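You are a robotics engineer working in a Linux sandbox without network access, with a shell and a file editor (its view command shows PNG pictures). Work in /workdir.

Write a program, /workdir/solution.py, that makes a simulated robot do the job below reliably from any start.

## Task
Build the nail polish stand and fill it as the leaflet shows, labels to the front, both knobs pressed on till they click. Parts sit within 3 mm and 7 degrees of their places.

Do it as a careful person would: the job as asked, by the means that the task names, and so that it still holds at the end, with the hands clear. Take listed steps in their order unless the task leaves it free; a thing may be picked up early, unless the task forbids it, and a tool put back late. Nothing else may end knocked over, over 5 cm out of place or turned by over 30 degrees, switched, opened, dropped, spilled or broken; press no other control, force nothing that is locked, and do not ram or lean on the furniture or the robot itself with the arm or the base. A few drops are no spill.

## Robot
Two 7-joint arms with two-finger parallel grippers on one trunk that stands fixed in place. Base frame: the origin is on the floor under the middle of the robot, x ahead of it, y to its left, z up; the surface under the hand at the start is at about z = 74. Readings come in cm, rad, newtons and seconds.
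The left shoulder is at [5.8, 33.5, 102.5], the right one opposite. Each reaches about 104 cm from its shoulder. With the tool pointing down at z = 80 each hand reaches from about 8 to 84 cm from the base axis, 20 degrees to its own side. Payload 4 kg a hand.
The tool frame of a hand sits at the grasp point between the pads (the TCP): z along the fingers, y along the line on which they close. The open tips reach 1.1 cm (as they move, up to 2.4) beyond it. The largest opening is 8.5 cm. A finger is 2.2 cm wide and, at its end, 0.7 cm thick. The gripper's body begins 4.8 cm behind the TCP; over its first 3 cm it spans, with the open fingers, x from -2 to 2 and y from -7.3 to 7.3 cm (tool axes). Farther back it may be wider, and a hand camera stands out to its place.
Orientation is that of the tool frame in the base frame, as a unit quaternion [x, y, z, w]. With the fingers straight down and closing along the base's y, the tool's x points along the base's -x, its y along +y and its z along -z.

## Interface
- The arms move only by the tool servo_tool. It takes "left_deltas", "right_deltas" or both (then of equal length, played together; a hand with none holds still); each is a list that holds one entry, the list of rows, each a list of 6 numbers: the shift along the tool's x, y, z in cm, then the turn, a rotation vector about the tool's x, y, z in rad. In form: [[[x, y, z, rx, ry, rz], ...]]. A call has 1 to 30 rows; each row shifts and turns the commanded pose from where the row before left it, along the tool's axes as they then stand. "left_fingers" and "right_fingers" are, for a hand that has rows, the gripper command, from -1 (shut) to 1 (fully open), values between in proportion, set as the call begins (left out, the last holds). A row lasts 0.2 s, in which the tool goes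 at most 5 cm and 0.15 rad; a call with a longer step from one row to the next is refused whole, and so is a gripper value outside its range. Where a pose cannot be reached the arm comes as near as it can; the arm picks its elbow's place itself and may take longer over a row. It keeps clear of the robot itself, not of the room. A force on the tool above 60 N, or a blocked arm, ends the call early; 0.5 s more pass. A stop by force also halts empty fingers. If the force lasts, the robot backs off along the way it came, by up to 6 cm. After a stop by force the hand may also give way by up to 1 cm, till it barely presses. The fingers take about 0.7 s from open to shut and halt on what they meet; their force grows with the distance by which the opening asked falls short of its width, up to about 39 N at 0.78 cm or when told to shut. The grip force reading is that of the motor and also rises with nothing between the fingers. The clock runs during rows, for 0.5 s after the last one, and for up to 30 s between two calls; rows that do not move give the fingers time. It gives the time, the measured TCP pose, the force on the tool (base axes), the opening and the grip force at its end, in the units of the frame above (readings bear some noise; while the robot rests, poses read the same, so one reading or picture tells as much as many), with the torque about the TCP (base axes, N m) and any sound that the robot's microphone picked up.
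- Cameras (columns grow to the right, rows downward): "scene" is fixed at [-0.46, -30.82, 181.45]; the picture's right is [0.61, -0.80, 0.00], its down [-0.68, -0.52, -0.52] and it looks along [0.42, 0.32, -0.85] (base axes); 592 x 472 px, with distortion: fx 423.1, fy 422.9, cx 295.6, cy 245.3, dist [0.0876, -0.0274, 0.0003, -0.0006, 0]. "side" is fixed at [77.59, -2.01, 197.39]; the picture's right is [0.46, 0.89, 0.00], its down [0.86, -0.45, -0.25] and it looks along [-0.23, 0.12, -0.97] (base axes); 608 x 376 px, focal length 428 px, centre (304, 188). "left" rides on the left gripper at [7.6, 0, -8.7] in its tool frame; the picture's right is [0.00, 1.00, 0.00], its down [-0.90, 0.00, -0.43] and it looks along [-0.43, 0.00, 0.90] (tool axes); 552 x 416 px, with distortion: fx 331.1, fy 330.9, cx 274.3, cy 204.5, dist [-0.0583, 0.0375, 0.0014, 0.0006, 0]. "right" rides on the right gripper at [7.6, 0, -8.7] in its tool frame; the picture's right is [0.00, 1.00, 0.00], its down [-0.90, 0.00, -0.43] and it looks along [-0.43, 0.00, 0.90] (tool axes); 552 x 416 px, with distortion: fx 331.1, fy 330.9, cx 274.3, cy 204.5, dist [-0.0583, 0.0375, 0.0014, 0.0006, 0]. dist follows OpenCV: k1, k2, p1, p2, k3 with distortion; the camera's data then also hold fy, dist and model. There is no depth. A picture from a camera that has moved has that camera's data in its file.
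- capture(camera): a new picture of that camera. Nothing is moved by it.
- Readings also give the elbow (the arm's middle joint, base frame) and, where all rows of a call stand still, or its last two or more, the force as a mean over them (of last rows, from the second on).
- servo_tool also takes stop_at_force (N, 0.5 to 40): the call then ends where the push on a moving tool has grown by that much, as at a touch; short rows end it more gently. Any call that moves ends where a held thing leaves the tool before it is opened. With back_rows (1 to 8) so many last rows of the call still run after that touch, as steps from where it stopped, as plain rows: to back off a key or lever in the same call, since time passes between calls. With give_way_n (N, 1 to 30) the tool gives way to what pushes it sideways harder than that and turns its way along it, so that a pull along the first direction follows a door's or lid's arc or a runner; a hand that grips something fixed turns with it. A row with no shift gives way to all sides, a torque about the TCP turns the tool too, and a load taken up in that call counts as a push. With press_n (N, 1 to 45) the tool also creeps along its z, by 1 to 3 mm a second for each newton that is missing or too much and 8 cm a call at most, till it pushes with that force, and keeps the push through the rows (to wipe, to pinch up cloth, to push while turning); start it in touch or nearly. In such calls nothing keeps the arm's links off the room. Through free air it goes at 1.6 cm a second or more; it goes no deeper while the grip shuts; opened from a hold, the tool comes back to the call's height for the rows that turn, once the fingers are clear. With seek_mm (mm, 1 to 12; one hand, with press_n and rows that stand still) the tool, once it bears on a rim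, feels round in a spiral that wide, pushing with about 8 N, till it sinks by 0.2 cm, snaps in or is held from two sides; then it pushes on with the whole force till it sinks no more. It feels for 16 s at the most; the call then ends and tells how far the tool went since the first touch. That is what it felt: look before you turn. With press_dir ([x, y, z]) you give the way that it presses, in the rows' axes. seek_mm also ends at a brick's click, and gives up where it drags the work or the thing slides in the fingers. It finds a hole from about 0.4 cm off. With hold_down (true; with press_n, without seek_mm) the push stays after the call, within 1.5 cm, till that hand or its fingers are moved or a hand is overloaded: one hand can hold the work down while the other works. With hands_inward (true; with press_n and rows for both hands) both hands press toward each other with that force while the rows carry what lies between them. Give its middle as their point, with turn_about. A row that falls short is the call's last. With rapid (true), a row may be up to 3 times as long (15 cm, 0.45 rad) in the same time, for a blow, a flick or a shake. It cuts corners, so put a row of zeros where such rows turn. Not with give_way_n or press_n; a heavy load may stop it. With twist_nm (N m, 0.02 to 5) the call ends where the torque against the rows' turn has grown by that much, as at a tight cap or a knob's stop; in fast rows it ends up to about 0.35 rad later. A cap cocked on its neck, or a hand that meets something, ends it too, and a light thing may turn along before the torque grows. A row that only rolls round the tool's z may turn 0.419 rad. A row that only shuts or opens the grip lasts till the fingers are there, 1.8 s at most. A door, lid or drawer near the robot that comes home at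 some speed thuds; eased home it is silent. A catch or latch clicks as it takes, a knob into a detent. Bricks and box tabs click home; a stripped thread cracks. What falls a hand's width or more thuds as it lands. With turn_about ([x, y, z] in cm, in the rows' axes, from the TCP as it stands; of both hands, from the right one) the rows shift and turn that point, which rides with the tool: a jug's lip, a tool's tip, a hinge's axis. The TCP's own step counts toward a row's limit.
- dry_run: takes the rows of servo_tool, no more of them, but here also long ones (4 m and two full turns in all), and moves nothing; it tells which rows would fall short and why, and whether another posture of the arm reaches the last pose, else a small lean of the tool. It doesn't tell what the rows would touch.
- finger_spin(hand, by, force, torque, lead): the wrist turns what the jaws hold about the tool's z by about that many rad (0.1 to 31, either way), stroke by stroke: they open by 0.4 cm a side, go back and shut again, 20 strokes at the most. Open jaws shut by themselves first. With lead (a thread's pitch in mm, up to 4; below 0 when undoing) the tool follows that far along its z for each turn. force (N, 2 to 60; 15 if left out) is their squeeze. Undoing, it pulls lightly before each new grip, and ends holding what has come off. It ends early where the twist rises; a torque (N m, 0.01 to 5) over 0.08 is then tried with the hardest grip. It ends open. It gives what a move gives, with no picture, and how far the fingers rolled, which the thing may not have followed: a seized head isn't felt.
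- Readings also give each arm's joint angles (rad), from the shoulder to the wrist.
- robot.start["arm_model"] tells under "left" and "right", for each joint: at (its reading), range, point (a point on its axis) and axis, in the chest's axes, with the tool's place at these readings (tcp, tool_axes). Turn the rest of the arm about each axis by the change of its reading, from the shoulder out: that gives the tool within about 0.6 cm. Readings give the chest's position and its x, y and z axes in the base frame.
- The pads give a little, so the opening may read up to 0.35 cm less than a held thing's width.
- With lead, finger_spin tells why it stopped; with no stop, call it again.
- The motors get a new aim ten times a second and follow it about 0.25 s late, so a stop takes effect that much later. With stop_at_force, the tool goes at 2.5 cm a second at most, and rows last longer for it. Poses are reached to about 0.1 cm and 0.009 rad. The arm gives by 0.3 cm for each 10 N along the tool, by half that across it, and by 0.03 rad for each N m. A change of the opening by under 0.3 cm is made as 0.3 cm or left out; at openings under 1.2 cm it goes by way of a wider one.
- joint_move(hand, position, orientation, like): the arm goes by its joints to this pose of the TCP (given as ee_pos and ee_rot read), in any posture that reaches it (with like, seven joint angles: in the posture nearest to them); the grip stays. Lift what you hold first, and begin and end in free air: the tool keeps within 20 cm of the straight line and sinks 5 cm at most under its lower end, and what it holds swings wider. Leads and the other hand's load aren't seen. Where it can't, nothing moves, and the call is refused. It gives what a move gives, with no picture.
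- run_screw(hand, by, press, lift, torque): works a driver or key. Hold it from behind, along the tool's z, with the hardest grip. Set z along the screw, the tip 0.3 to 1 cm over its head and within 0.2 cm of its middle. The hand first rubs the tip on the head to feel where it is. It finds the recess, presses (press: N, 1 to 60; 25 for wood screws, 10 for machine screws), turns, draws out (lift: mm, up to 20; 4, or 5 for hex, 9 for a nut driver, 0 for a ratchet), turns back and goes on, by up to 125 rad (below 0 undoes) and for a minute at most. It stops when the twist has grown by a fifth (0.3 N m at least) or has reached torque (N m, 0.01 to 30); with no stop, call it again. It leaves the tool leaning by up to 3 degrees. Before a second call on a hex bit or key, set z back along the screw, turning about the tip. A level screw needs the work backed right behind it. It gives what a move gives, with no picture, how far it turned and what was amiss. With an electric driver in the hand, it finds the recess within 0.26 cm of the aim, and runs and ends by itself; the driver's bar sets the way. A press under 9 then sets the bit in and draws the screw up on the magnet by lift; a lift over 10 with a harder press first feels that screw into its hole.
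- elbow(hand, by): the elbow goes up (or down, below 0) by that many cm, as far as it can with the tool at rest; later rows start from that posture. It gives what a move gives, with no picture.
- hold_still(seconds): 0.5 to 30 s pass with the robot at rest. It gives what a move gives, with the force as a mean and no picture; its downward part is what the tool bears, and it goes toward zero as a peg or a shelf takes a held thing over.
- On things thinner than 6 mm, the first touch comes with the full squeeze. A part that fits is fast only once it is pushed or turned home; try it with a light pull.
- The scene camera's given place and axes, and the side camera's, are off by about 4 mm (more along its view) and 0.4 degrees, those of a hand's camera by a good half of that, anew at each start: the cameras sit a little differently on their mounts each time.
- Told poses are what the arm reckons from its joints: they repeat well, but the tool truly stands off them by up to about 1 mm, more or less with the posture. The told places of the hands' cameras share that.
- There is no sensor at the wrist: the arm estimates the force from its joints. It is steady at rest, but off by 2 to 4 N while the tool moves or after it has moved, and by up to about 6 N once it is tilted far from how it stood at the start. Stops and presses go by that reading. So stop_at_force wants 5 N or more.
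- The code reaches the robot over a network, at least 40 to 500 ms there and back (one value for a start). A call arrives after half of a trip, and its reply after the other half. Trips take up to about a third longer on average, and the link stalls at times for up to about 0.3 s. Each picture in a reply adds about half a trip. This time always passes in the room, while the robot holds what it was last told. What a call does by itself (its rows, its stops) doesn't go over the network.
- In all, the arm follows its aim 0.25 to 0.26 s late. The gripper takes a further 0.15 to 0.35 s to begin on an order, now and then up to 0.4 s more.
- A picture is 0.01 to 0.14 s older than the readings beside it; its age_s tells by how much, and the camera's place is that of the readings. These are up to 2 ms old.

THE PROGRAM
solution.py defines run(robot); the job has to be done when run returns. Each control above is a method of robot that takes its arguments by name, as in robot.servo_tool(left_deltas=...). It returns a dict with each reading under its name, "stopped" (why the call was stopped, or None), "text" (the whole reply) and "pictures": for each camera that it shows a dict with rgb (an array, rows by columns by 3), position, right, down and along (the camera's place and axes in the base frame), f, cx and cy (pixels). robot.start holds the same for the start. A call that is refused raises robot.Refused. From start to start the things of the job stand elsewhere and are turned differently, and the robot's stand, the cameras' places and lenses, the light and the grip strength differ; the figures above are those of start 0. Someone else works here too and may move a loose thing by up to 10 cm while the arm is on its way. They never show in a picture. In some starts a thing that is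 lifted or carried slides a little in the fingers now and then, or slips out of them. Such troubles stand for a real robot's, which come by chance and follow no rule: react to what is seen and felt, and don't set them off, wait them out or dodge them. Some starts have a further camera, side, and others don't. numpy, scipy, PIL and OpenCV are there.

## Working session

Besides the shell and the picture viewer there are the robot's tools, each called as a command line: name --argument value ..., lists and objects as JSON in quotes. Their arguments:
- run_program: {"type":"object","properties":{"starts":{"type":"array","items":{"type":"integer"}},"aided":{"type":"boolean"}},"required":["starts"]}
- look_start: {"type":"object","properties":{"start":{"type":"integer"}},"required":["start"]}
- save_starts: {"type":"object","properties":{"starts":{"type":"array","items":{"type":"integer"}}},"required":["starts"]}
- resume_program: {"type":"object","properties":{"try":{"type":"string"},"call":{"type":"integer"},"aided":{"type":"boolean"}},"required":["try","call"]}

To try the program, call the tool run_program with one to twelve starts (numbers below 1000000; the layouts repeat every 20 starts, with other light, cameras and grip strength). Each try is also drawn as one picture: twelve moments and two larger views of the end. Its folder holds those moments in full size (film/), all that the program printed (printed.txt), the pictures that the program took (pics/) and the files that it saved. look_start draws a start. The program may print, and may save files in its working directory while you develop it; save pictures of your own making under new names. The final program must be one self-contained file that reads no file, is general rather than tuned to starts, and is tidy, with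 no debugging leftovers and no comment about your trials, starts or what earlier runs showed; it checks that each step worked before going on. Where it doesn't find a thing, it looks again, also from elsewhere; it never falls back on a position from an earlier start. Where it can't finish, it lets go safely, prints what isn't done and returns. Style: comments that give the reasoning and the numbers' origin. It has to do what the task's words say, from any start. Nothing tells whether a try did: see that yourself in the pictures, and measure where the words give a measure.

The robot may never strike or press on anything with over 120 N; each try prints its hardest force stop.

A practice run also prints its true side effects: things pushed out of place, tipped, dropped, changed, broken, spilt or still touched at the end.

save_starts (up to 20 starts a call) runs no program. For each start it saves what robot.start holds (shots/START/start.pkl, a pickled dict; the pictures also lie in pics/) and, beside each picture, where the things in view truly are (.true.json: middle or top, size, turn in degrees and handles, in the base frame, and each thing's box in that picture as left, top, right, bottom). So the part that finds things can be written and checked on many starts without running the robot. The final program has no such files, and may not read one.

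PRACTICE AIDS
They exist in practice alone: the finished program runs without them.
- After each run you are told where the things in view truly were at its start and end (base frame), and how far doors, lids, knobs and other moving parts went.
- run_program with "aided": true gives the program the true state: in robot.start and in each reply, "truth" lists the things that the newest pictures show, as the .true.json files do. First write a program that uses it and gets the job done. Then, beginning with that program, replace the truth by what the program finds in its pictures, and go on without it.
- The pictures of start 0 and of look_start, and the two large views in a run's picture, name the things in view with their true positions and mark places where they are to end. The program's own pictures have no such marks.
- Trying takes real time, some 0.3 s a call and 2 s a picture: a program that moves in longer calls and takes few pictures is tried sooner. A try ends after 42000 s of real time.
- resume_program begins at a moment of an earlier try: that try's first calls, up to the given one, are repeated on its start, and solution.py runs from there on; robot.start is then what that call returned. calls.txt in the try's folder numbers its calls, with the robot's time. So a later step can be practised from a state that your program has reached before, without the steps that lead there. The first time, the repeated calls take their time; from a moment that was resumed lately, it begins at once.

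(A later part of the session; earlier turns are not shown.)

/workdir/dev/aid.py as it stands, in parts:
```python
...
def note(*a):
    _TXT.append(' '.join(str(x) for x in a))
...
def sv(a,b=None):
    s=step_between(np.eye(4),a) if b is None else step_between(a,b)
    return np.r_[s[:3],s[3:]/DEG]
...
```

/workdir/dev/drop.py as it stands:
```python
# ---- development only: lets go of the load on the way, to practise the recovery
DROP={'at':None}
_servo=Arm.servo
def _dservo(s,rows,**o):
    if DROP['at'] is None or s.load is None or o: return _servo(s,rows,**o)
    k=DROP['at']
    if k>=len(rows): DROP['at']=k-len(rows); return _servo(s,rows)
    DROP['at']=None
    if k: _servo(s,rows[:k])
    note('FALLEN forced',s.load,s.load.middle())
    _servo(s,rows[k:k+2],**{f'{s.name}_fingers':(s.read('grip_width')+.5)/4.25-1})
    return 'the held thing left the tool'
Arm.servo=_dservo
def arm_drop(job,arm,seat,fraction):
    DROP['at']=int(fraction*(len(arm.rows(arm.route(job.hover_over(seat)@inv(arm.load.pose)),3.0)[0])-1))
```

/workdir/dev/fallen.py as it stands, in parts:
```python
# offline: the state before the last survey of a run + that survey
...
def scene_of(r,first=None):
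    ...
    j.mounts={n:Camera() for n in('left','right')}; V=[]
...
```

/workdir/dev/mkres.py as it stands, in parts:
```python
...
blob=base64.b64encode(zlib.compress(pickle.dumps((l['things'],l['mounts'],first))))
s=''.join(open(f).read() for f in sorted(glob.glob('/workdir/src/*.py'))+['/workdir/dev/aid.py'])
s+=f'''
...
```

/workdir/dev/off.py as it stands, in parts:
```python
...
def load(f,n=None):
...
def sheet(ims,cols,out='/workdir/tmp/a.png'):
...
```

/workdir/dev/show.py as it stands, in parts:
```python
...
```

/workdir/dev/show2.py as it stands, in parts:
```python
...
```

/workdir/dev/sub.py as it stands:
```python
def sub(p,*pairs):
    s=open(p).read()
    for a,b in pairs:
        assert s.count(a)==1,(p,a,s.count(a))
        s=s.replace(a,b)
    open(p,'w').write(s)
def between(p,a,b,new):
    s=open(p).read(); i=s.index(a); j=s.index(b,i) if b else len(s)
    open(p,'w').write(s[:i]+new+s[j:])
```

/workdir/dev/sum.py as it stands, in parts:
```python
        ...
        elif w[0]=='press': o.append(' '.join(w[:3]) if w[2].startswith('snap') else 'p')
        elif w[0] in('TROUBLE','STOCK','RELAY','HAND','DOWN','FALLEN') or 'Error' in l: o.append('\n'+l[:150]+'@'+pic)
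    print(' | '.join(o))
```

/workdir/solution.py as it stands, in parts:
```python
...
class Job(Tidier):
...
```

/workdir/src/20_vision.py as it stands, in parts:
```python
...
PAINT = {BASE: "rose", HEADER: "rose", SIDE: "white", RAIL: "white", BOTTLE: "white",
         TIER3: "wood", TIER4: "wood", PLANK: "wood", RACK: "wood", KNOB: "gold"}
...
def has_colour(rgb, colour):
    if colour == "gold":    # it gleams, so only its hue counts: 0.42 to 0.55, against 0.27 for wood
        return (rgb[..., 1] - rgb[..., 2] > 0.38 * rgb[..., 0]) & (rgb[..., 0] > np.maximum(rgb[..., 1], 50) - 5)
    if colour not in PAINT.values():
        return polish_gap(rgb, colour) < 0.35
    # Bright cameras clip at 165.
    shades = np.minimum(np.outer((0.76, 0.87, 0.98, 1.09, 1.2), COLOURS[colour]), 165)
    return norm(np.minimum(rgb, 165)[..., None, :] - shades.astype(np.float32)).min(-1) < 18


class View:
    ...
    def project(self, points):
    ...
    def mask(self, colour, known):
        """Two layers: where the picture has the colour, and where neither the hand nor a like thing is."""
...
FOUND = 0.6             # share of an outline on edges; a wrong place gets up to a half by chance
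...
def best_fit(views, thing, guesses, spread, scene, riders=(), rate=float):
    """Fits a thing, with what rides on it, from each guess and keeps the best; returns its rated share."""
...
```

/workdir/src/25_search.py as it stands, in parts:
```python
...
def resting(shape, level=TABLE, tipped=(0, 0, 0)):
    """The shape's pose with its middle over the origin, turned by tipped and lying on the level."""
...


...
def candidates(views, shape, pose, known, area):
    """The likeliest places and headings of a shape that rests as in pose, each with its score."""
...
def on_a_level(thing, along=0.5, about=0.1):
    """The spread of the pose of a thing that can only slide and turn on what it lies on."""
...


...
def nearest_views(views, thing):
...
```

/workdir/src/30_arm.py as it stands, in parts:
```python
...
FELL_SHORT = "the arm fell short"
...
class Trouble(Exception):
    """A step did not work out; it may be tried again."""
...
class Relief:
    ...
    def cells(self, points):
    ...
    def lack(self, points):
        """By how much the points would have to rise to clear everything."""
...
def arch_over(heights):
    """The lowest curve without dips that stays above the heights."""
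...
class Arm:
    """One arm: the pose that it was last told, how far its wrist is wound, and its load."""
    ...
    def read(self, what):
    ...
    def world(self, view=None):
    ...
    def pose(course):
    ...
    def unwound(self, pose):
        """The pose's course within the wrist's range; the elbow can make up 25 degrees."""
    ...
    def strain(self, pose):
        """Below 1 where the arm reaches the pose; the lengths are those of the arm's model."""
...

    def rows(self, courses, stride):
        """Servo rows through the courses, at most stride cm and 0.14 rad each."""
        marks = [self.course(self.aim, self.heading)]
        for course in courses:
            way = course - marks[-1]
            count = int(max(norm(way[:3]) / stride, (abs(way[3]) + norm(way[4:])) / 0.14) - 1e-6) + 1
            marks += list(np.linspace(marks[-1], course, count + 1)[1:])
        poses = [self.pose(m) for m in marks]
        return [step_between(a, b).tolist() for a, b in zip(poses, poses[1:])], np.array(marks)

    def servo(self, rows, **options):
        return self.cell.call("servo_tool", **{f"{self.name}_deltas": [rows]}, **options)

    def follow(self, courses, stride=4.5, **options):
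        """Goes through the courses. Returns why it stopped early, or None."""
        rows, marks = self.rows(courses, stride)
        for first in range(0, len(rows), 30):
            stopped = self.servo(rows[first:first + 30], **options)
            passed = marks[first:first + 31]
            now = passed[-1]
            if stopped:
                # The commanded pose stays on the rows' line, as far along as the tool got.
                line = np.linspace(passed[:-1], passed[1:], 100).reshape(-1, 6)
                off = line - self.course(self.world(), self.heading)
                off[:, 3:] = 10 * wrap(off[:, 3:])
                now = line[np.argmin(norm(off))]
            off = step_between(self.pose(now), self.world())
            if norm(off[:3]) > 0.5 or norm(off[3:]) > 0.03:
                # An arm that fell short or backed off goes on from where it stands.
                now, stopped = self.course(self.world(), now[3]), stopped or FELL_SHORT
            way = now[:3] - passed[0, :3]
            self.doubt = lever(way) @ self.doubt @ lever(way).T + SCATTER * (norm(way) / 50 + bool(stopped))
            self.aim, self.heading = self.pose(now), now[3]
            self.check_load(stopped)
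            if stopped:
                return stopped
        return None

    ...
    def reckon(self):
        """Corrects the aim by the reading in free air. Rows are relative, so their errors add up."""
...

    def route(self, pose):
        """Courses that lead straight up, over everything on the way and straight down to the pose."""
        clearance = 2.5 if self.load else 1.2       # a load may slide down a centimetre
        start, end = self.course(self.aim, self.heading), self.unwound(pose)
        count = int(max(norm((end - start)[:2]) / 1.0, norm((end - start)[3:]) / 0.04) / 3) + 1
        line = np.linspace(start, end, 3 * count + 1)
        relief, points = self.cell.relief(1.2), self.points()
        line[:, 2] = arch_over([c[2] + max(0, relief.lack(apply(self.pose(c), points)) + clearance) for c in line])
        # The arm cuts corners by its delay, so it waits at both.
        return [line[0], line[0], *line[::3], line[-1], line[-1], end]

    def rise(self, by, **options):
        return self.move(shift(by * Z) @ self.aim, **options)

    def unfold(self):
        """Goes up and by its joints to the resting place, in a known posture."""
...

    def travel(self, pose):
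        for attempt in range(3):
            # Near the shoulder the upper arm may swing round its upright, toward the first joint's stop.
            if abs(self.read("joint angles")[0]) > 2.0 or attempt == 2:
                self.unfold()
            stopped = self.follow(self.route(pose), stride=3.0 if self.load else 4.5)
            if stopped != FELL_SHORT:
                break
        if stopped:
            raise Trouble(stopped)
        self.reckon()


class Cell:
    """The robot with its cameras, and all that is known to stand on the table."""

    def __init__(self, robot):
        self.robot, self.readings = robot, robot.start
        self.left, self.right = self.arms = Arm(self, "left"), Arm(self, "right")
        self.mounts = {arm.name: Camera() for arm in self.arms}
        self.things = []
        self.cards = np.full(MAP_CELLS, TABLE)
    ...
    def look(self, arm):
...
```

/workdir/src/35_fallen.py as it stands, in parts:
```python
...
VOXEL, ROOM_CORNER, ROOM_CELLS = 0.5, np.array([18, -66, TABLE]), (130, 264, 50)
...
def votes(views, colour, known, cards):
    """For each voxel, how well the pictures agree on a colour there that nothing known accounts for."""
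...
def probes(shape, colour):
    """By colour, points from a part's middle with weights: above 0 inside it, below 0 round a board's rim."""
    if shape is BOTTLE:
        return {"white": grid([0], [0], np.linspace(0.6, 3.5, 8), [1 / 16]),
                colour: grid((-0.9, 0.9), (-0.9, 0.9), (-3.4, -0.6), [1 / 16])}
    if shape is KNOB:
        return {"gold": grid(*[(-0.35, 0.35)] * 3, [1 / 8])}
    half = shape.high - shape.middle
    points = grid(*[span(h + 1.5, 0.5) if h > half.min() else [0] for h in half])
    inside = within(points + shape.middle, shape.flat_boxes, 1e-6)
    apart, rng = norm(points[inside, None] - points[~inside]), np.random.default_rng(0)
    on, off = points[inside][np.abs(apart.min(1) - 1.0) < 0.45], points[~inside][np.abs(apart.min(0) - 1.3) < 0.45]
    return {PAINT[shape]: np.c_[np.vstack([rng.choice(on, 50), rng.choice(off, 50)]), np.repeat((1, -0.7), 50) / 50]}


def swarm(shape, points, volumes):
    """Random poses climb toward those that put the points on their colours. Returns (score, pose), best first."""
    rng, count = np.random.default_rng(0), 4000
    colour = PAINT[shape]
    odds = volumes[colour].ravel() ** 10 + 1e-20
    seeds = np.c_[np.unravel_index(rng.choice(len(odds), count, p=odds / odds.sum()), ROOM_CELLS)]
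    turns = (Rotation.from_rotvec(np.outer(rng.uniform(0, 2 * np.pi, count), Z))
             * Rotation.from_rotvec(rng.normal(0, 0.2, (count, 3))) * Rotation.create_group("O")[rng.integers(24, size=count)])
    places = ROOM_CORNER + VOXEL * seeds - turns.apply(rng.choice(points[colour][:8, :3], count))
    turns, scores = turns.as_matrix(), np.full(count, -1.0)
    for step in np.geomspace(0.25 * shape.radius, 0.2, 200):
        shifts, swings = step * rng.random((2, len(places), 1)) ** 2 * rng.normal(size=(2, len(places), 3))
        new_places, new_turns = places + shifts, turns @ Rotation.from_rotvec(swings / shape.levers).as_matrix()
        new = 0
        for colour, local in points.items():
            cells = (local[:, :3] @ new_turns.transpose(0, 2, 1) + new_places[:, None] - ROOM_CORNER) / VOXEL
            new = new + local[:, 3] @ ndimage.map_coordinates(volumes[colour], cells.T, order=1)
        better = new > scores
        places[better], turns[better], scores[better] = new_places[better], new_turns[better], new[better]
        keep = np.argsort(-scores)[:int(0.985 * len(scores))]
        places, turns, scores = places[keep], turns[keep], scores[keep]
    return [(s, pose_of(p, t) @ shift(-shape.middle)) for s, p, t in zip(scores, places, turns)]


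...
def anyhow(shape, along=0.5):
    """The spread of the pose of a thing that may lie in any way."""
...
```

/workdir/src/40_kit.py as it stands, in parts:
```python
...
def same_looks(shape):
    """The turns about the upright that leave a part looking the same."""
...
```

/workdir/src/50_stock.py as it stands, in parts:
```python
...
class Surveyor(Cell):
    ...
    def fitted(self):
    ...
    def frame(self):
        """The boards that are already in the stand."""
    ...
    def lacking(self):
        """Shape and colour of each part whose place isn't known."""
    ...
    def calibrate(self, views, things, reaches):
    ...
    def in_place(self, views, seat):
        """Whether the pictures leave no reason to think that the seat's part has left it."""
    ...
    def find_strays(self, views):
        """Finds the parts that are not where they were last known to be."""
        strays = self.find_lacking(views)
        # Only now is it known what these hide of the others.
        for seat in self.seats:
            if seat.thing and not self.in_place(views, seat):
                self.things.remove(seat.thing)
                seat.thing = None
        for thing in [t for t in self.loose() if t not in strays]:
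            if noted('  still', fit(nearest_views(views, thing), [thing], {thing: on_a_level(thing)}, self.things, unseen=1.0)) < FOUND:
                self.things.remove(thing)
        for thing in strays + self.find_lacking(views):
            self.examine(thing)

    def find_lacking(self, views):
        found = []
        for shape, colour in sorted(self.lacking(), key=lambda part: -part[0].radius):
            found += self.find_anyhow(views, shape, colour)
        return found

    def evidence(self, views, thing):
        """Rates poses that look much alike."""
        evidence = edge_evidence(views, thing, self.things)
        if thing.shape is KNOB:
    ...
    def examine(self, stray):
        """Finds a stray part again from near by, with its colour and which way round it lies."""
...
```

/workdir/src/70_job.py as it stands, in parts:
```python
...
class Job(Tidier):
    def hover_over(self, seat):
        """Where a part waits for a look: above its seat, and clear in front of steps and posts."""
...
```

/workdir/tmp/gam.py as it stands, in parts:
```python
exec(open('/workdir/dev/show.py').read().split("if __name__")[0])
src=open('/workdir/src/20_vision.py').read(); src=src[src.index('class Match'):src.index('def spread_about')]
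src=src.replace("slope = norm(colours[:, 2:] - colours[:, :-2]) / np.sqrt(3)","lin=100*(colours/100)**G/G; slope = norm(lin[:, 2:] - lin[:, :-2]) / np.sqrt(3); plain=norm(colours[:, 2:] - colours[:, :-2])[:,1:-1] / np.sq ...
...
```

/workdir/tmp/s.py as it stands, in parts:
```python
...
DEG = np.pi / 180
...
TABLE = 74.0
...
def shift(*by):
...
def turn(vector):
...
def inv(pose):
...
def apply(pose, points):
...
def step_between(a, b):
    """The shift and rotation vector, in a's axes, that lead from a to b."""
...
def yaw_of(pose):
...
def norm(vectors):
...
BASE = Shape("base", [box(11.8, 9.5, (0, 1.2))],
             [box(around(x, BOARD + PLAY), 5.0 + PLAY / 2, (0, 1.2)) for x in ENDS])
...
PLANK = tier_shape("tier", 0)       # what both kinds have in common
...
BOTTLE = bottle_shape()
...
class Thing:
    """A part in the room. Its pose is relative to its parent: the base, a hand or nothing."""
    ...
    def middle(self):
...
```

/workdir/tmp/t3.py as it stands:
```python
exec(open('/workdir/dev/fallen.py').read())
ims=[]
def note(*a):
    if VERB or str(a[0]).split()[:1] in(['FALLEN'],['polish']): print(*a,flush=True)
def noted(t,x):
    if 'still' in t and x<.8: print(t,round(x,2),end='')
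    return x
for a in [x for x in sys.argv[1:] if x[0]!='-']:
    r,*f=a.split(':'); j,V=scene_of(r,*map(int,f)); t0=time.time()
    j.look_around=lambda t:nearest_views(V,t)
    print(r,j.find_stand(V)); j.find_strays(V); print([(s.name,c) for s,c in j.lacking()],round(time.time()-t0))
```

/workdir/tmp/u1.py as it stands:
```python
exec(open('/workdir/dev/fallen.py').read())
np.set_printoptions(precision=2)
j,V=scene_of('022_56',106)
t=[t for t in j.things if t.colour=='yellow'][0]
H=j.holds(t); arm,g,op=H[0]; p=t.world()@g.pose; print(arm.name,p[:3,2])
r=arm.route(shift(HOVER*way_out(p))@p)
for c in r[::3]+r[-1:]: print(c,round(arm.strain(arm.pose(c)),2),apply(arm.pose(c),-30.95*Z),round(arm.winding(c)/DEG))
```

```bash
cd /workdir
python3 - <<'E'
exec(open('dev/sub.py').read())
p='src/30_arm.py'
between(p,'    def route(self, pose):','    def rise(','''    def arch(self, start, end, bow):
        """Courses that lead straight up, over everything on the way and straight down; bow bends the way ahead."""
        clearance = 2.5 if self.load else 1.2       # a load may slide down a centimetre
        count = int(max(norm((end - start)[:2]) + 2 * abs(bow), norm((end - start)[3:]) / 0.04) / 3) + 1
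        line = np.linspace(start, end, 3 * count + 1)
        line[:, 0] += bow * np.sin(np.linspace(0, np.pi, len(line)))
        relief, points = self.cell.relief(1.2), self.points()
        line[:, 2] = arch_over([c[2] + max(0, relief.lack(apply(self.pose(c), points)) + clearance) for c in line])
        # The arm cuts corners by its delay, so it waits at both.
        return np.array([line[0], line[0], *line[::3], line[-1], line[-1], end])

    def route(self, pose):
        """The straightest way to the pose on which the wrist comes neither too near the shoulder nor too far."""
        options = []
        for bow in (0, 8, -8, 16):
            courses = self.arch(self.course(self.aim, self.heading), self.unwound(pose), bow)
            options.append((sum(self.strain(self.pose(c)) >= 1 for c in courses), courses))
            if options[-1][0] == 0:
                break
        return min(options, key=lambda o: o[0])[1]

    def in_reach(self, courses):
        marks = self.marks(courses, 4.5)
        rows = self.rows(marks[np.unique(np.linspace(0, len(marks) - 1, 31).astype(int))])
        return "fall short" not in self.cell.robot.dry_run(**{f"{self.name}_deltas": [rows]})["text"]

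''')
between(p,'    def travel(self, pose):','class Cell','''    def travel(self, pose):
        for attempt in range(3):
            # Near the shoulder the upper arm may swing round its upright, toward the first joint's stop.
            if abs(self.read("joint angles")[0]) > 2.0 or attempt == 2:
                self.unfold()
            route = self.route(pose)
            # Rows are relative, so all that follow one that falls short go astray. Then the way is taken step by step.
            for leg in [route] if self.in_reach(route) else route[:, None]:
                stopped = self.follow(leg, stride=3.0 if self.load else 4.5)
                off = step_between(self.pose(leg[-1]), self.aim)
                if stopped not in (None, FELL_SHORT):
                    raise Trouble(stopped)
                if norm(off[:3]) + 10 * norm(off[3:]) > 3:
                    break
            if not stopped:
                return self.reckon()
        raise Trouble(FELL_SHORT)


''')
between(p,'    def rows(self, courses, stride):','    def servo(','''    def marks(self, courses, stride):
        """Courses from the aim through the given ones, at most stride cm and 0.14 rad apart."""
        marks = [self.course(self.aim, self.heading)]
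        for course in courses:
            way = course - marks[-1]
            count = int(max(norm(way[:3]) / stride, (abs(way[3]) + norm(way[4:])) / 0.14) - 1e-6) + 1
            marks += list(np.linspace(marks[-1], course, count + 1)[1:])
        return np.array(marks)

    def rows(self, marks):
        return [step_between(self.pose(a), self.pose(b)).tolist() for a, b in zip(marks, marks[1:])]

''')
sub(p,('''        rows, marks = self.rows(courses, stride)
        for first in range(0, len(rows), 30):
            stopped = self.servo(rows[first:first + 30], **options)
            passed = marks[first:first + 31]
''','''        marks = self.marks(courses, stride)
        for first in range(0, len(marks) - 1, 30):
            passed = marks[first:first + 31]
            stopped = self.servo(self.rows(passed), **options)
'''))
sub('dev/drop.py',("(len(arm.rows(arm.route(job.hover_over(seat)@inv(arm.load.pose)),3.0)[0])-1)","(len(arm.marks(arm.route(job.hover_over(seat)@inv(arm.load.pose)),3.0))-2)"))
open('dev/aid.py','a').write('''_ir=Arm.in_reach
def _in_reach(s,c):
    r=_ir(s,c)
    if not r: note('SHORT dry',s.name,c[0].round(1),c[-1].round(1),round(max(s.strain(s.pose(x)) for x in c),2))
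    return r
Arm.in_reach=_in_reach
_fo=Arm.follow
def _follow(s,c,*a,**k):
    r=_fo(s,c,*a,**k)
    if r==FELL_SHORT: note('SHORT',sys._getframe(2).f_code.co_name,s.name,sv(s.pose(c[-1]),s.aim).round(1),s.read('joint angles'))
    return r
Arm.follow=_follow
''')
sub('dev/sum.py',("'DOWN','FALLEN')","'DOWN','FALLEN','SHORT')"))
E
python3 tmp/u1.py
cat > tmp/u2.py <<'E'
exec(open('/workdir/dev/fallen.py').read())
np.set_printoptions(precision=2)
j,V=scene_of('022_56',106)
for t in [j.base,*j.frame()]:
    t0=time.time(); C=candidates(V,t.shape,resting(t.shape,t.world()[2,3]),[],True)[:3]
    print(t,t.middle(),round(time.time()-t0,1),[(round(s,2),apply(p,t.shape.middle)[:2],round(yaw_of(p)/DEG)) for s,p in C])
E
python3 tmp/u2.py
```

```text
right [ 0.76 -0.11 -0.64]
[ 69.97 -47.21 191.57  -4.00  -0.02   1.13] 2.0 [ 51.40 -26.19 204.64] 217
[ 71.17 -44.87 190.63  -4.10  -0.02   1.16] 2.0 [ 54.61 -21.85 203.04] 225
[ 74.61 -37.85 187.81  -4.40  -0.02   1.23] 2.0 [ 65.34 -10.21 198.19] 249
[ 77.57 -30.84 184.99  -4.70  -0.02   1.30] 2.0 [ 76.87  -1.03 193.30] 272
[ 79.75 -23.82 182.17  -5.01  -0.02   1.37] 2.0 [  88.04    5.35  188.36] 294
[ 80.96 -16.81 179.35  -5.31  -0.02   1.44] 2.0 [  97.70    8.91  183.39] 317
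[ 81.13  -9.79 176.53  -5.61  -0.03   1.51] 2.0 [ 104.89    9.95  178.39] 339
[ 80.33  -2.78 173.71  -5.91  -0.03   1.58] 2.0 [ 108.91    9.07  173.39] 361
[ 78.74   4.24 170.89  -6.21  -0.03   1.65] 2.0 [ 109.46    7.09  168.40] 383
[ 76.68  11.25 168.07  -6.51  -0.03   1.72] 2.0 [ 106.62    4.94  163.41] 405
[ 75.95  13.59 167.13  -6.61  -0.03   1.75] 2.0 [ 104.99    4.35  161.75] 413
base [ 56.31   5.73  74.55] 1.6 []
side [ 46.86   6.55  84.80] 5.4 [(np.float64(0.42), array([ 69.80, -10.20]), 87), (np.float64(0.36), array([ 48.20,   5.40]), 177), (np.float64(0.36), array([ 67.10,  61.20]), 126)]
side [ 65.78   4.46  84.73] 4.0 [(np.float64(0.42), array([ 68.30, -10.20]), 87), (np.float64(0.37), array([ 48.20,   5.40]), 177), (np.float64(0.36), array([ 67.10,  60.90]), 123)]
three-well tier [ 57.02  11.92  78.07] 1.6 [(np.float64(0.37), array([ 57.80,  11.40]), 177), (np.float64(0.35), array([ 32.60, -74.40]), 177), (np.float64(0.31), array([ 49.10,   2.70]), 90)]
four-well tier [ 56.55   7.33  81.07] 0.6 [(np.float64(0.32), array([ 55.70,  10.80]), 0), (np.float64(0.31), array([ 57.50,  10.80]), 0), (np.float64(0.28), array([ 48.80,  10.80]), 90)]
three-well tier [ 56.03   2.76  84.05] 0.7 [(np.float64(0.52), array([ 57.50,   2.40]), 0), (np.float64(0.42), array([ 59.60,   2.10]), 177), (np.float64(0.38), array([ 49.10,   2.70]), 177)]
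back rail [55.65 -0.61 85.18] 0.7 [(np.float64(0.56), array([57.20, -1.20]), 177), (np.float64(0.51), array([ 61.10, -34.50]), 93), (np.float64(0.49), array([54.20, -0.90]), 177)]
```

```bash
cd /workdir && sed -i 's/r\[::3\]+r\[-1:\]/r[::3]/' tmp/u1.py && python3 tmp/u1.py && python3 - <<'E'
exec(open('dev/sub.py').read())
p='src/50_stock.py'
between(p,'    def find_stand(self, views):','    def in_place(','''    def stand_guesses(self, views):
        """Poses for the base: where it was, and wherever one of the stand's boards seems to be."""
        if self.base:
            yield self.base.pose
        for board in [*self.frame()[::-1], Thing(BASE, np.eye(4))]:
            for _, pose in candidates(views, board.shape, resting(board.shape, TABLE + board.pose[2, 3]), [], True)[:3]:
                for spin in same_looks(board.shape):
                    # The bare base fits either way round: its front is taken to face the robot, or else the left.
                    back = self.base.pose[:3, 1] if self.fitted() else X - 0.6 * Y
                    if (pose @ spin)[:3, 1] @ back > 0:
                        yield pose @ spin @ inv(board.pose)

    def find_stand(self, views):
        base = self.base or Thing(BASE, None)
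        before = base.pose
        for guess in self.stand_guesses(views):
            base.pose = guess
            if self.base is None:
                # Broad parts can be found with the cameras as told, and then show how these really sit.
                planks = [Thing(PLANK, pose) for _, pose in candidates(views, PLANK, resting(PLANK), [], True)[:3]]
                self.calibrate(views, [base, *planks], (10, 6, 3))
            share = best_fit(views, base, [base.pose], on_a_level(base), [base, *self.fitted()], self.frame())
            note('stand', round(share, 2), base.pose[:3, 3])
            if share > FOUND:
                self.base = base
                return True
            base.pose = before
        return False

''')
E
cat > tmp/u2.py <<'E'
exec(open('/workdir/dev/fallen.py').read())
np.set_printoptions(precision=2)
j,V=scene_of('022_56',106); t0=time.time(); print(j.find_stand(V),time.time()-t0)
E
python3 tmp/u2.py -v
```

```text
right [ 0.76 -0.11 -0.64]
[ 32.00 -54.00 108.00  -0.70   0.00   0.26] 0.84 [ 38.14 -59.15 137.90] 2
[ 33.19 -51.66 107.06  -0.80  -0.00   0.29] 0.84 [ 39.29 -57.89 136.76] 12
[ 36.64 -44.65 104.24  -1.10  -0.00   0.36] 0.79 [ 41.60 -54.22 133.25] 43
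[ 39.60 -37.63 101.42  -1.40  -0.00   0.43] 0.78 [ 41.90 -50.22 129.60] 73
[ 41.78 -30.62  98.60  -1.70  -0.01   0.50] 0.83 [ 40.05 -45.27 125.81] 102
[ 42.99 -23.60  95.78  -2.00  -0.01   0.57] 0.9 [ 36.26 -38.81 121.89] 130
[ 43.16 -16.59  92.96  -2.30  -0.01   0.64] 0.96 [ 31.06 -30.49 117.83] 156
[42.35 -9.57 90.14 -2.60 -0.01  0.71] 1.0 [ 25.24 -20.19 113.65] 182
[40.77 -2.56 87.32 -2.90 -0.01  0.78] 0.96 [ 19.74  -8.05 109.35] 208
[38.71  4.46 84.51 -3.20 -0.02  0.85] 0.86 [  15.49    5.49  104.95] 233
[37.97  6.79 83.57 -3.30 -0.02  0.87] 0.81 [  14.51   10.21  103.46] 241
stand 0.27 [ 56.57   5.64  73.95]
stand 0.94 [ 57.51   5.30  73.92]
True 5.615537166595459
```

```bash
cd /workdir && python3 - <<'E'
exec(open('dev/sub.py').read())
p='src/50_stock.py'
between(p,'    def find_stand(self, views):','    def in_place(','''    def find_stand(self, views):
        base = self.base or Thing(BASE, None)
        trials = [(FOUND, base.pose)]
        for guess in self.stand_guesses(views):
            base.pose = guess
            if self.base is None:
                # Broad parts can be found with the cameras as told, and then show how these really sit.
                planks = [Thing(PLANK, pose) for _, pose in candidates(views, PLANK, resting(PLANK), [], True)[:3]]
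                self.calibrate(views, [base, *planks], (10, 6, 3))
            share = best_fit(views, base, [base.pose], on_a_level(base), [base, *self.fitted()], self.frame())
            note('stand', round(share, 2), base.pose[:3, 3])
            trials.append((share, base.pose))
            if share > 0.8:
                break
        share, base.pose = max(trials, key=lambda t: t[0])
        if share > FOUND:
            self.base = base
        return share > FOUND

''')
E
python3 tmp/t3.py 016_25:113 -v; python3 dev/show2.py 3 0.8 016_25:115 016_25:116 016_25:117 016_25:122 016_25:123 016_25:112
```

```text
stand 0.91 [ 51.315  10.833  74.033]
016_25 True
  in place side 0.94 0.07
  in place side 0.93 0.11
  in place three-well tier 0.95 0.09
  in place four-well tier 0.78 0.1
  in place three-well tier 0.94 0.08
  in place back rail 0.94 0.18
  in place brown bottle 0.86 0.14
  in place grey bottle 0.91 0.16
  in place black bottle 0.56 0.13
  in place green bottle 0.95 0.14
  in place blue bottle 0.97 0.17
  in place purple bottle 0.97 0.2
  in place pink bottle 0.91 0.2
  in place red bottle 0.9 0.22
  in place orange bottle 0.95 0.19
  in place yellow bottle 0.94 0.2
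  still 0.77  still 0.67    black bottle 0.56 0.54 [ 57.804   5.518  87.171] [ 0.039 -0.021  0.999] 4
    black bottle 0.56 0.5 [ 57.810   5.546  87.861] [ 0.091  0.094  0.991] 4
    black bottle 0.56 0.36 [ 58.702   6.376  87.010] [-0.659 -0.279 -0.698] 4
    black bottle 0.54 0.32 [ 58.797   5.530  86.714] [ 0.397  0.503 -0.768] 4
    black bottle 0.53 0.3 [ 61.674   5.151  82.275] [-0.035 -0.615  0.788] 4
    black bottle 0.52 0.34 [ 60.316   5.392  83.550] [ 0.237  0.077  0.969] 4
    black bottle 0.52 0.53 [ 54.716   6.232  84.459] [-0.113 -0.283  0.952] 4
    black bottle 0.51 0.56 [ 54.185   6.006  87.538] [ 0.020 -0.400  0.916] 4
    black bottle 0.51 0.22 [ 60.822   5.899  79.024] [-0.690  0.590 -0.419] 6
    black bottle 0.5 0.26 [ 64.138   5.627  75.916] [-0.150  0.433  0.889] 5
    black bottle 0.5 0.24 [ 64.718   6.227  74.502] [-0.420 -0.513  0.749] 6
[('bottle', 'black')] 26
```

View /workdir/tmp/a.png

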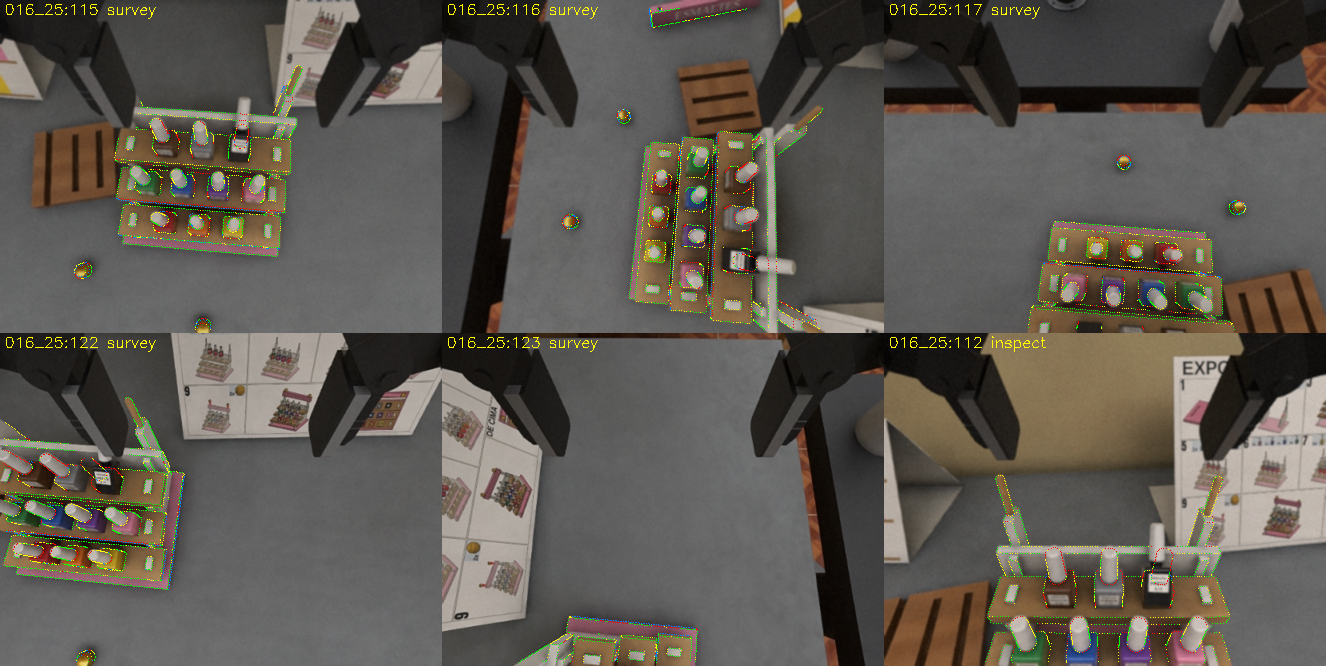

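```bash
cd /workdir && python3 - <<'E'
exec(open('dev/sub.py').read())
p='src/35_fallen.py'
sub(p,("np.linspace(0.6, 3.5, 8), [1 / 16]),","np.linspace(0.6, 3.5, 8), [1 / 8]),"),("(-3.4, -0.6), [1 / 16])}","(-3.4, -0.6), [1 / 8])}"),
("""        new = 0
""","""        new = 1
"""),
("            new = new + local[:, 3] @ ndimage.map_coordinates(volumes[colour], cells.T, order=1)\n",
"""            agreement = local[:, 3] @ ndimage.map_coordinates(volumes[colour], cells.T, order=1)
            new = new * np.maximum(agreement, 0.01) ** (1 / len(points))
"""))
E
(python3 tmp/t3.py 016_25:113 -v | grep -v "in place" &  python3 tmp/t3.py 018_56 018_68 > tmp/o2.txt; wait); cat tmp/o2.txt
```

```text
stand 0.91 [ 51.315  10.833  74.033]
016_25 True
  still 0.77  still 0.67    black bottle 0.56 0.55 [ 57.851   5.516  87.130] [ 0.044 -0.021  0.999] 4
    black bottle 0.56 0.47 [ 57.876   5.532  87.546] [ 0.045  0.091  0.995] 4
    black bottle 0.56 0.46 [ 56.497   6.300  90.315] [-0.266 -0.709 -0.653] 4
    black bottle 0.53 0.39 [ 59.057   5.570  86.290] [-0.424 -0.411 -0.807] 4
    black bottle 0.53 0.29 [ 61.677   5.156  82.276] [-0.619  0.020  0.785] 4
    black bottle 0.52 0.45 [ 59.595   5.302  83.868] [ 0.074 -0.043  0.996] 4
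    black bottle 0.51 0.48 [ 53.716   6.015  86.618] [ 0.144  0.025  0.989] 4
    black bottle 0.51 0.46 [ 54.426   5.857  85.245] [-0.287 -0.191  0.939] 4
    black bottle 0.51 0.46 [ 54.714   6.251  83.972] [-0.169 -0.247  0.954] 4
    black bottle 0.48 0.32 [ 61.188   5.581  78.634] [ 0.913 -0.215 -0.346] 6
    black bottle 0.47 0.27 [ 64.476   5.404  75.421] [ 0.186 -0.391  0.901] 5
    black bottle 0.46 0.32 [ 61.145   4.753  78.892] [-0.814  0.337 -0.473] 5
[('bottle', 'black')] 41
018_56 True
  still 0.24FALLEN header [ 50.923  21.861  74.775] [ 0.000  1.000 -0.003]
FALLEN grey bottle [42.310 -3.105 75.277] [ 0.999  0.011  0.032]
FALLEN black bottle [ 29.228  10.239  75.252] [ 0.986  0.152  0.063]
FALLEN blue bottle [ 57.080   8.360  85.612] [ 0.000  0.000  1.000]
FALLEN purple bottle [ 48.045  14.262  80.085] [-0.020  1.000 -0.004]
FALLEN red bottle [ 40.175 -13.348  75.314] [ 0.010 -1.000  0.003]
FALLEN orange bottle [ 50.052 -35.447  75.361] [ 0.004 -1.000 -0.000]
FALLEN yellow bottle [ 40.906   6.441  75.572] [-0.968 -0.012 -0.252]
FALLEN knob [ 42.622   9.362  75.065] [-0.373 -0.925 -0.075]
FALLEN pink bottle [33.701 -9.827 75.299] [-0.035  0.999  0.006]
[('knob', None)] 251
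018_68 True
FALLEN header [ 49.628  41.840  74.660] [ 0.001  1.000  0.010]
FALLEN grey bottle [ 37.488 -22.917  75.272] [-1.000 -0.014 -0.011]
FALLEN black bottle [ 49.164 -11.760  75.352] [-0.026 -1.000  0.015]
FALLEN blue bottle [40.131 -8.841 75.431] [-1.000  0.022 -0.014]
FALLEN purple bottle [ 39.436 -13.824  75.314] [-1.000 -0.016  0.014]
FALLEN red bottle [ 31.309 -10.684  75.289] [-0.991 -0.124  0.043]
FALLEN orange bottle [ 41.306 -20.268  75.299] [-1.000 -0.007 -0.004]
FALLEN yellow bottle [30.102 -2.665 77.855] [ 0.000  0.000  1.000]
FALLEN knob [ 38.523  15.853  74.935] [-0.156 -0.272 -0.949]
FALLEN knob [ 51.634  25.545  76.834] [-0.631  0.562 -0.536]
FALLEN pink bottle [43.147 -8.425 77.407] [ 0.750  0.011  0.662]
[] 317
```

```bash
cd /workdir && cat > tmp/u3.py <<'E'
exec(open('/workdir/dev/fallen.py').read())
np.set_printoptions(precision=2)
j,V=scene_of('016_25',113); j.find_stand(V)
seat=[s for s in j.seats if s.colour=='black'][0]; j.things.remove(seat.thing); seat.thing=None
P=j.base.pose@seat.pose; t=Thing(BOTTLE,P,'black'); near=nearest_views(V,t)
G=[P@shift(0,y,z)@turn(-a*DEG*X) for a in(20,30,40,50) for y in(-1,0,1) for z in(.5,1.3,2)]
print(best_fit(near,t,G,anyhow(BOTTLE),j.things),t.middle(),t.pose[:3,2],sv(P,t.pose))
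pts=probes(BOTTLE,'black')
for c,l in pts.items():
    vol=votes(V,c,j.things,j.cards); W=apply(t.pose,l[:,:3]+BOTTLE.middle); print(c,ndimage.map_coordinates(vol,((W-ROOM_CORNER)/VOXEL).T,order=1))
ims=[]
for v in near:
    m=v.mask('black',j.things); w=v.mask('white',j.things); im=np.clip(v.rgb[...,::-1],0,255).astype(np.uint8); im[m[...,0]>0]=(255,0,0); im[w[...,0]>0]=(0,0,255)
    c=v.project(t.middle()).astype(int); im=np.pad(im,((60,60),(60,60),(0,0)))[c[1]:c[1]+120,c[0]:c[0]+120]; ims.append(cv2.resize(im[::-1,::-1],None,fx=2.5,fy=2.5))
sheet(ims,4)
E
python3 tmp/u3.py
```

```text
0.8783707970774036 [ 55.75   5.84  87.56] [ 0.68 -0.08  0.73] [ -0.05  -0.67   0.82 -43.21   1.03  -0.64]
white [ 0.00  0.00  0.00  0.00  0.45  0.64  0.59  0.44]
black [ 0.68  0.65  0.29  0.62  0.66  0.66  0.11  0.72]
```

View /workdir/tmp/a.png

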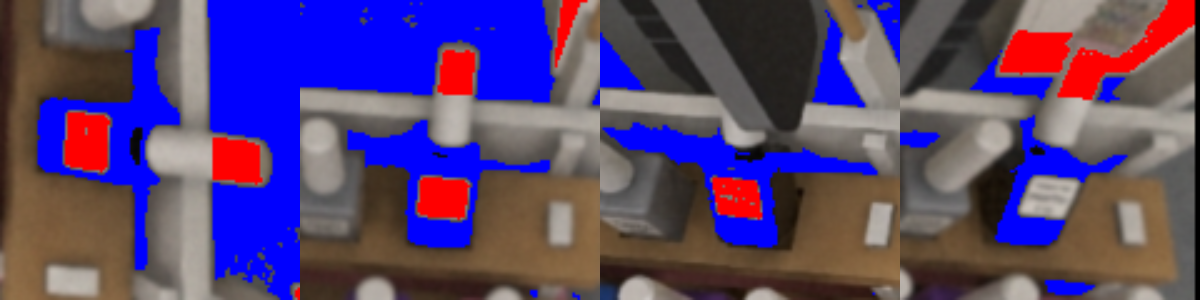

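```bash
cd /workdir && python3 - <<'E'
exec(open('dev/sub.py').read())
sub('src/20_vision.py',("""    if colour not in PAINT.values():
""","""    if colour == "black":   # the stand's shade leaves the table half its brightness
        return rgb.max(-1) < 50
    if colour not in PAINT.values():
"""))
p='src/50_stock.py'
sub(p,("""            self.examine(thing)

    def find_lacking""","""            self.examine(thing)
        # What is half hidden from above may show from near by: the likeliest spot is worth a look.
        for shape, colour in self.lacking():
            points = probes(shape, colour)
            score, pose = swarm(shape, points, {c: votes(views, c, self.things, self.cards) for c in points})[0]
            note('suspect', shape.name, colour, score)
            if score > 0.2:
                self.things.append(Thing(shape, pose, colour))
                self.examine(self.things[-1])

    def find_lacking"""))
E
python3 tmp/t3.py 016_25:113 -v | grep -v "in place"; grep -n "TROUBLE\|pic 11[0-4]" runs/016_start25/notes.txt; grep -n capture runs/016_start25/calls.txt | sed -n 112,114p
```

```text
stand 0.91 [ 51.315  10.833  74.033]
016_25 True
  still 0.77  still 0.67    black bottle 0.51 0.49 [ 53.712   6.017  86.634] [ 0.142  0.026  0.990] 4
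    black bottle 0.48 0.51 [ 54.172   6.340  86.032] [-0.291  0.186  0.939] 4
    black bottle 0.45 0.54 [ 55.051   5.803  84.413] [-0.442 -0.107  0.890] 4
    black bottle 0.44 0.88 [ 55.754   5.841  87.560] [ 0.678 -0.023  0.735] 4
    black bottle 0.42 0.56 [ 56.176   5.715  86.467] [ 0.035 -0.947  0.318] 4
    black bottle 0.42 0.86 [ 55.748   5.834  87.562] [ 0.006  0.682  0.732] 4
AROUND black bottle [ 55.754   5.841  87.560]
    black bottle 0.48 0.49 [ 53.714   6.016  86.624] [-0.144 -0.026  0.989] 4
    black bottle 0.47 0.52 [ 54.144   6.339  86.043] [-0.179 -0.281  0.943] 4
    black bottle 0.45 0.58 [ 55.205   6.134  84.088] [ 0.225  0.387  0.894] 4
    black bottle 0.42 0.87 [ 55.750   5.836  87.560] [-0.680  0.007  0.733] 4
    black bottle 0.41 0.56 [ 56.183   5.710  86.461] [ 0.054 -0.945  0.322] 4
    black bottle 0.4 0.84 [ 55.728   5.801  87.574] [-0.060  0.689  0.723] 4
faces black [  0.000   0.000   0.000  26.897]
FALLEN black bottle [ 55.750   5.836  87.560] [-0.007 -0.680  0.733]
[] 27
382:  pic 110 right measure
386:  pic 111 right insert
391:  pic 112 left inspect
402:TROUBLE the black bottle is not in its place 802.4
403:  pic 113 left survey
404:  pic 114 left survey
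502:TROUBLE the black bottle is not to be seen 1017.1
405:405 791.0 s capture
408:408 802.4 s capture
414:414 810.3 s capture
```

```bash
cd /workdir && cat > dev/x_each.py <<'E'
# forced drop on the first attempt of chosen seats
_ins=Job.insert; _done=set(); _R=[]
class _End(BaseException): pass
def _insert(s,arm,seat):
    if not _R:
        _R.append(np.random.default_rng(int(abs(s.robot.start['left_ee_pos'][0])*100))); _R.append(CHOOSE(_R[0]))
    i=s.seats.index(seat)
    if i in _R[1] and i not in _done: _done.add(i); arm_drop(s,arm,seat,_R[0].uniform(0,1))
    try: _ins(s,arm,seat)
    finally: DROP['at']=None
    if i==LAST: raise _End
Job.insert=_insert
_w=Job.work
def _work(s):
    try: _w(s)
    except _End: print('reached',LAST)
Job.work=_work
E
(cat src/*.py dev/aid.py dev/drop.py dev/x_each.py; echo "LAST=5; CHOOSE=lambda r:[r.integers(2),r.integers(2,5),5]") > solution.py
```

```text
(no output)
```

run_program --starts '[81,82]' --aided true

```text
start 81: the program ran to its end; ended at 483 s after 220 calls; force stops 0; side effects: ps side1 is still touched; picture: runs/024_start81/film.png
truly, at the start (base frame, cm): stand base middle [51.1, -6.2, 74.6], turned -99.0 degrees; stepped side middle [42.3, 12.7, 85.4], turned -86.0 degrees; stepped side middle [42.0, 16.6, 85.4], turned -86.0 degrees; back rail middle [41.5, 21.1, 77.0], turned 4.0 degrees; header sign middle [42.0, 42.3, 75.7], turned 79.0 degrees; three-well tier middle [40.5, -35.7, 74.7], turned -87.0 degrees; sealed polish middle [27.5, -40.3, 77.8], turned -2.0 degrees; sealed polish middle [32.4, -33.8, 77.8], turned -168.0 degrees; sealed polish middle [24.8, -22.0, 77.8], turned -91.0 degrees; four-well tier middle [60.4, -37.2, 74.7], turned -91.0 degrees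; sealed polish middle [32.6, -23.8, 77.8], turned -76.0 degrees; sealed polish middle [34.3, -10.7, 77.8], turned -97.0 degrees; sealed polish middle [34.2, -43.6, 77.8], turned -102.0 degrees; sealed polish middle [24.9, -33.6, 77.8], turned -81.0 degrees; three-well tier middle [50.4, -37.8, 74.7], turned -92.0 degrees; sealed polish middle [35.8, -4.0, 77.8], turned -124.0 degrees
truly, at the end (base frame, cm): stand base middle [51.1, -6.2, 74.6], turned -99.0 degrees; stepped side middle [49.9, -15.6, 84.8], turned -98.0 degrees; stepped side middle [36.8, -5.9, 77.3], turned -22.0 degrees; back rail middle [41.5, 21.1, 77.0], turned 4.0 degrees; header sign middle [42.0, 42.3, 75.7], turned 79.0 degrees; three-well tier middle [40.5, -35.7, 74.7], turned -87.0 degrees; sealed polish middle [27.5, -40.3, 77.8], turned -2.0 degrees; sealed polish middle [32.4, -33.8, 77.8], turned -168.0 degrees; sealed polish middle [24.8, -22.0, 77.8], turned -91.0 degrees; four-well tier middle [60.4, -37.2, 74.7], turned -91.0 degrees; sealed polish middle [32.6, -23.8, 77.8], turned -76.0 degrees; sealed polish middle [34.3, -10.7, 77.8], turned -97.0 degrees; sealed polish middle [34.2, -43.6, 77.8], turned -102.0 degrees; sealed polish middle [24.9, -33.6, 77.8], turned -81.0 degrees; three-well tier middle [50.4, -37.8, 74.7], turned -92.0 degrees; sealed polish middle [49.9, 34.0, 75.3], turned -165.0 degrees
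Looking anew: the held thing left the tool.
Looking anew: there is no room for the side.
Looking anew: there is no room for the side.
39, in empty_hands
    self.put_down(arm)
    ~~~~~~~~~~~~~^^^^^
  File "solution.py", line 1685, in put_down
    pose = self.resting_place(arm)
  File "solution.py", line 1680, in resting_place
    raise Trouble(f"there is no room for the {thing}")
<run_path>.Trouble: there is no room for the side

start 82: the program ran to its end; ended at 1329 s after 593 calls; force stops 0; side effects: none; picture: runs/024_start82/film.png
truly, at the start (base frame, cm): stand base middle [54.2, 5.1, 74.6], turned -102.0 degrees; stepped side middle [56.3, 24.3, 85.4], turned -81.0 degrees; stepped side middle [55.7, 28.2, 85.4], turned -81.0 degrees; back rail middle [54.8, 32.6, 77.0], turned 9.0 degrees; header sign middle [43.8, 48.6, 75.7], turned 160.0 degrees; three-well tier middle [45.6, -27.4, 74.7], turned -82.0 degrees; sealed polish middle [30.9, -31.5, 77.8], turned -59.0 degrees; sealed polish middle [38.7, -25.0, 77.8], turned -85.0 degrees; sealed polish middle [34.0, -10.4, 77.8], turned -71.0 degrees; four-well tier middle [65.1, -25.9, 74.7], turned -83.0 degrees; sealed polish middle [47.2, -12.0, 77.8], turned -82.0 degrees; sealed polish middle [39.1, 5.8, 77.8], turned 65.0 degrees; sealed polish middle [36.4, -34.5, 77.8], turned -66.0 degrees; sealed polish middle [31.0, -26.1, 77.8], turned -111.0 degrees; three-well tier middle [55.0, -27.9, 74.7], turned -89.0 degrees; sealed polish middle [31.3, -1.0, 77.8], turned -109.0 degrees
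truly, at the end (base frame, cm): stand base middle [54.2, 5.1, 74.6], turned -102.0 degrees; stepped side middle [52.4, -4.2, 84.8], turned -102.0 degrees; stepped side middle [56.4, 14.4, 84.8], turned -102.0 degrees; back rail middle [60.5, 3.8, 85.2], turned 78.0 degrees; header sign middle [43.8, 48.6, 75.7], turned 160.0 degrees; three-well tier middle [48.2, 6.4, 78.1], turned -102.0 degrees; sealed polish middle [30.9, -31.5, 77.8], turned -59.0 degrees; sealed polish middle [38.7, -25.0, 77.8], turned -85.0 degrees; sealed polish middle [34.0, -10.4, 77.8], turned -71.0 degrees; four-well tier middle [52.7, 5.4, 81.1], turned -102.0 degrees; sealed polish middle [47.2, -12.0, 77.8], turned -82.0 degrees; sealed polish middle [39.1, 5.8, 77.8], turned 65.0 degrees; sealed polish middle [36.4, -34.5, 77.8], turned -66.0 degrees; sealed polish middle [31.0, -26.1, 77.8], turned -111.0 degrees; three-well tier middle [57.2, 4.5, 84.1], turned 78.0 degrees; sealed polish middle [31.3, -1.0, 77.8], turned -109.0 degrees
Looking anew: the side slipped out of the fingers.
Looking anew: the fingers missed the four-well tier.
Looking anew: the four-well tier slipped out of the fingers.
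Looking anew: the back rail slipped out of the fingers.
reached 5
```

```bash
cd /workdir; python3 dev/sum.py 024
```

```text
-- 024_start81

STOCK 92.4 21 []@13 | 
FALLEN forced side [45.030 12.202 88.944]@20 | 
TROUBLE the held thing left the tool 180.8@20 | 
DOWN side [28.000 -2.000 84.725] [0.000 0.000 1.000]@20 | 
FALLEN side [36.713 -5.895 75.385] [-0.996 -0.000  0.091]@39 | 
FALLEN brown bottle [38.981 -9.924 75.660] [-0.006 -0.995  0.103]@44 | 
STOCK 369.8 21 []@44 | 
RELAY brown bottle left 1.45 3.25 [ 0.000 -2.056  5.931] [-0.131  0.114 -0.985]@44 | side:closed 0.78@46 | 
DOWN brown bottle [50.000 34.000 75.290] [ 0.000 -1.000  0.000]@46 | 
FALLEN brown bottle [49.940 33.956 75.278] [ 0.012 -1.000  0.012]@51 | 
RELAY side left 3.6 5.4 [-2.102  7.100 12.393] [-0.000 -0.000 -1.000]@51 | 
TROUBLE there is no room for the side 473.5@53 | 
TROUBLE there is no room for the side 478.6@53
-- 024_start82

STOCK 82.2 21 []@13 | 
FALLEN forced side [55.720 28.244 89.034]@20 | 
TROUBLE the side slipped out of the fingers 188.8@20 | 
FALLEN side [55.678 28.194 85.408] [-0.000 -0.000  1.000]@44 | 
STOCK 398.7 21 []@44 | 
TROUBLE the fingers missed the four-well tier 512.0@55 | 
FALLEN four-well tier [ 67.428 -31.970  74.769] [ 0.000 -0.000  1.000]@74 | 
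STOCK 654.8 21 []@74 | 
FALLEN forced four-well tier [ 64.540 -25.168  88.232]@76 | 
TROUBLE the four-well tier slipped out of the fingers 686.3@76 | 
FALLEN four-well tier [ 63.508 -22.962  74.757] [0.000 0.000 1.000]@95 | 
STOCK 833.9 21 []@95 | 
FALLEN forced back rail [55.627 24.616 94.298]@107 | 
TROUBLE the back rail slipped out of the fingers 958.4@107 | 
FALLEN back rail [54.556 19.057 76.096] [-0.028  0.998 -0.052]@126 | 
FALLEN knob [44.231 26.217 75.003] [ 0.000 -0.000  1.000]@131 | 
STOCK 1141.1 21 []@131 | 
RELAY back rail left 5.0 6.8 [-7.796  1.446  2.500] [ 0.181 -0.004 -0.983]@131 | 
HAND back rail left [ 0.061 -0.710 -0.701] [ 0.059  0.707 -0.705]@133 | 
DOWN back rail [ 56.000 -26.000  76.500] [0.000 0.000 1.000]@136 | 
FALLEN back rail [ 55.811 -25.927  76.552] [ 0.000 -0.000  1.000]@141
```

```bash
cd /workdir && sed -n '/FALLEN forced/,/pic 21/p' runs/024_start81/notes.txt; python3 dev/show2.py 3 0.8 024_81:20 024_81:23 024_81:25 024_81:45 024_81:52 024_81:53; grep -h -B1 -A2 "left the tool" runs/01[46]*/notes.txt | cut -c1-150
```

```text
FALLEN forced side [45.030 12.202 88.944]
TROUBLE the held thing left the tool 180.8
DOWN side [28.000 -2.000 84.725] [0.000 0.000 1.000]
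  ! 191.3 servo stopped in row 6 (left hand): the force on the tool changed by as much as was asked; the commanded pose now lies on the row's line, as far along as the tool got 
  pic 21 left survey
grip 1.43 25.8 [-0.009  0.023  0.087 -0.053  0.061  0.199] [0.000 0.000 0.000] [1.3, -0.8, 0.5]
  ! 424.8 follow stopped in row 9 (left hand): the held thing left the tool; the commanded pose is now the measured one 
Traceback (most recent call last):
  File "solution.py", line 1275, in run
--
    raise Trouble(stopped)
<run_path>.Trouble: stopped in row 9 (left hand): the held thing left the tool; the commanded pose is now the measured one

--
grip 1.6 25.4 [ 0.086  0.095 -0.002  0.272  0.207 -0.094] [-0.069  0.022 -0.030] [0.8, 0.3, 2.7]
  ! 669.7 follow stopped in row 8 (left hand): the held thing left the tool; the commanded pose is now the measured one 
Traceback (most recent call last):
  File "solution.py", line 1275, in run
--
    raise Trouble(stopped)
<run_path>.Trouble: stopped in row 8 (left hand): the held thing left the tool; the commanded pose is now the measured one
```

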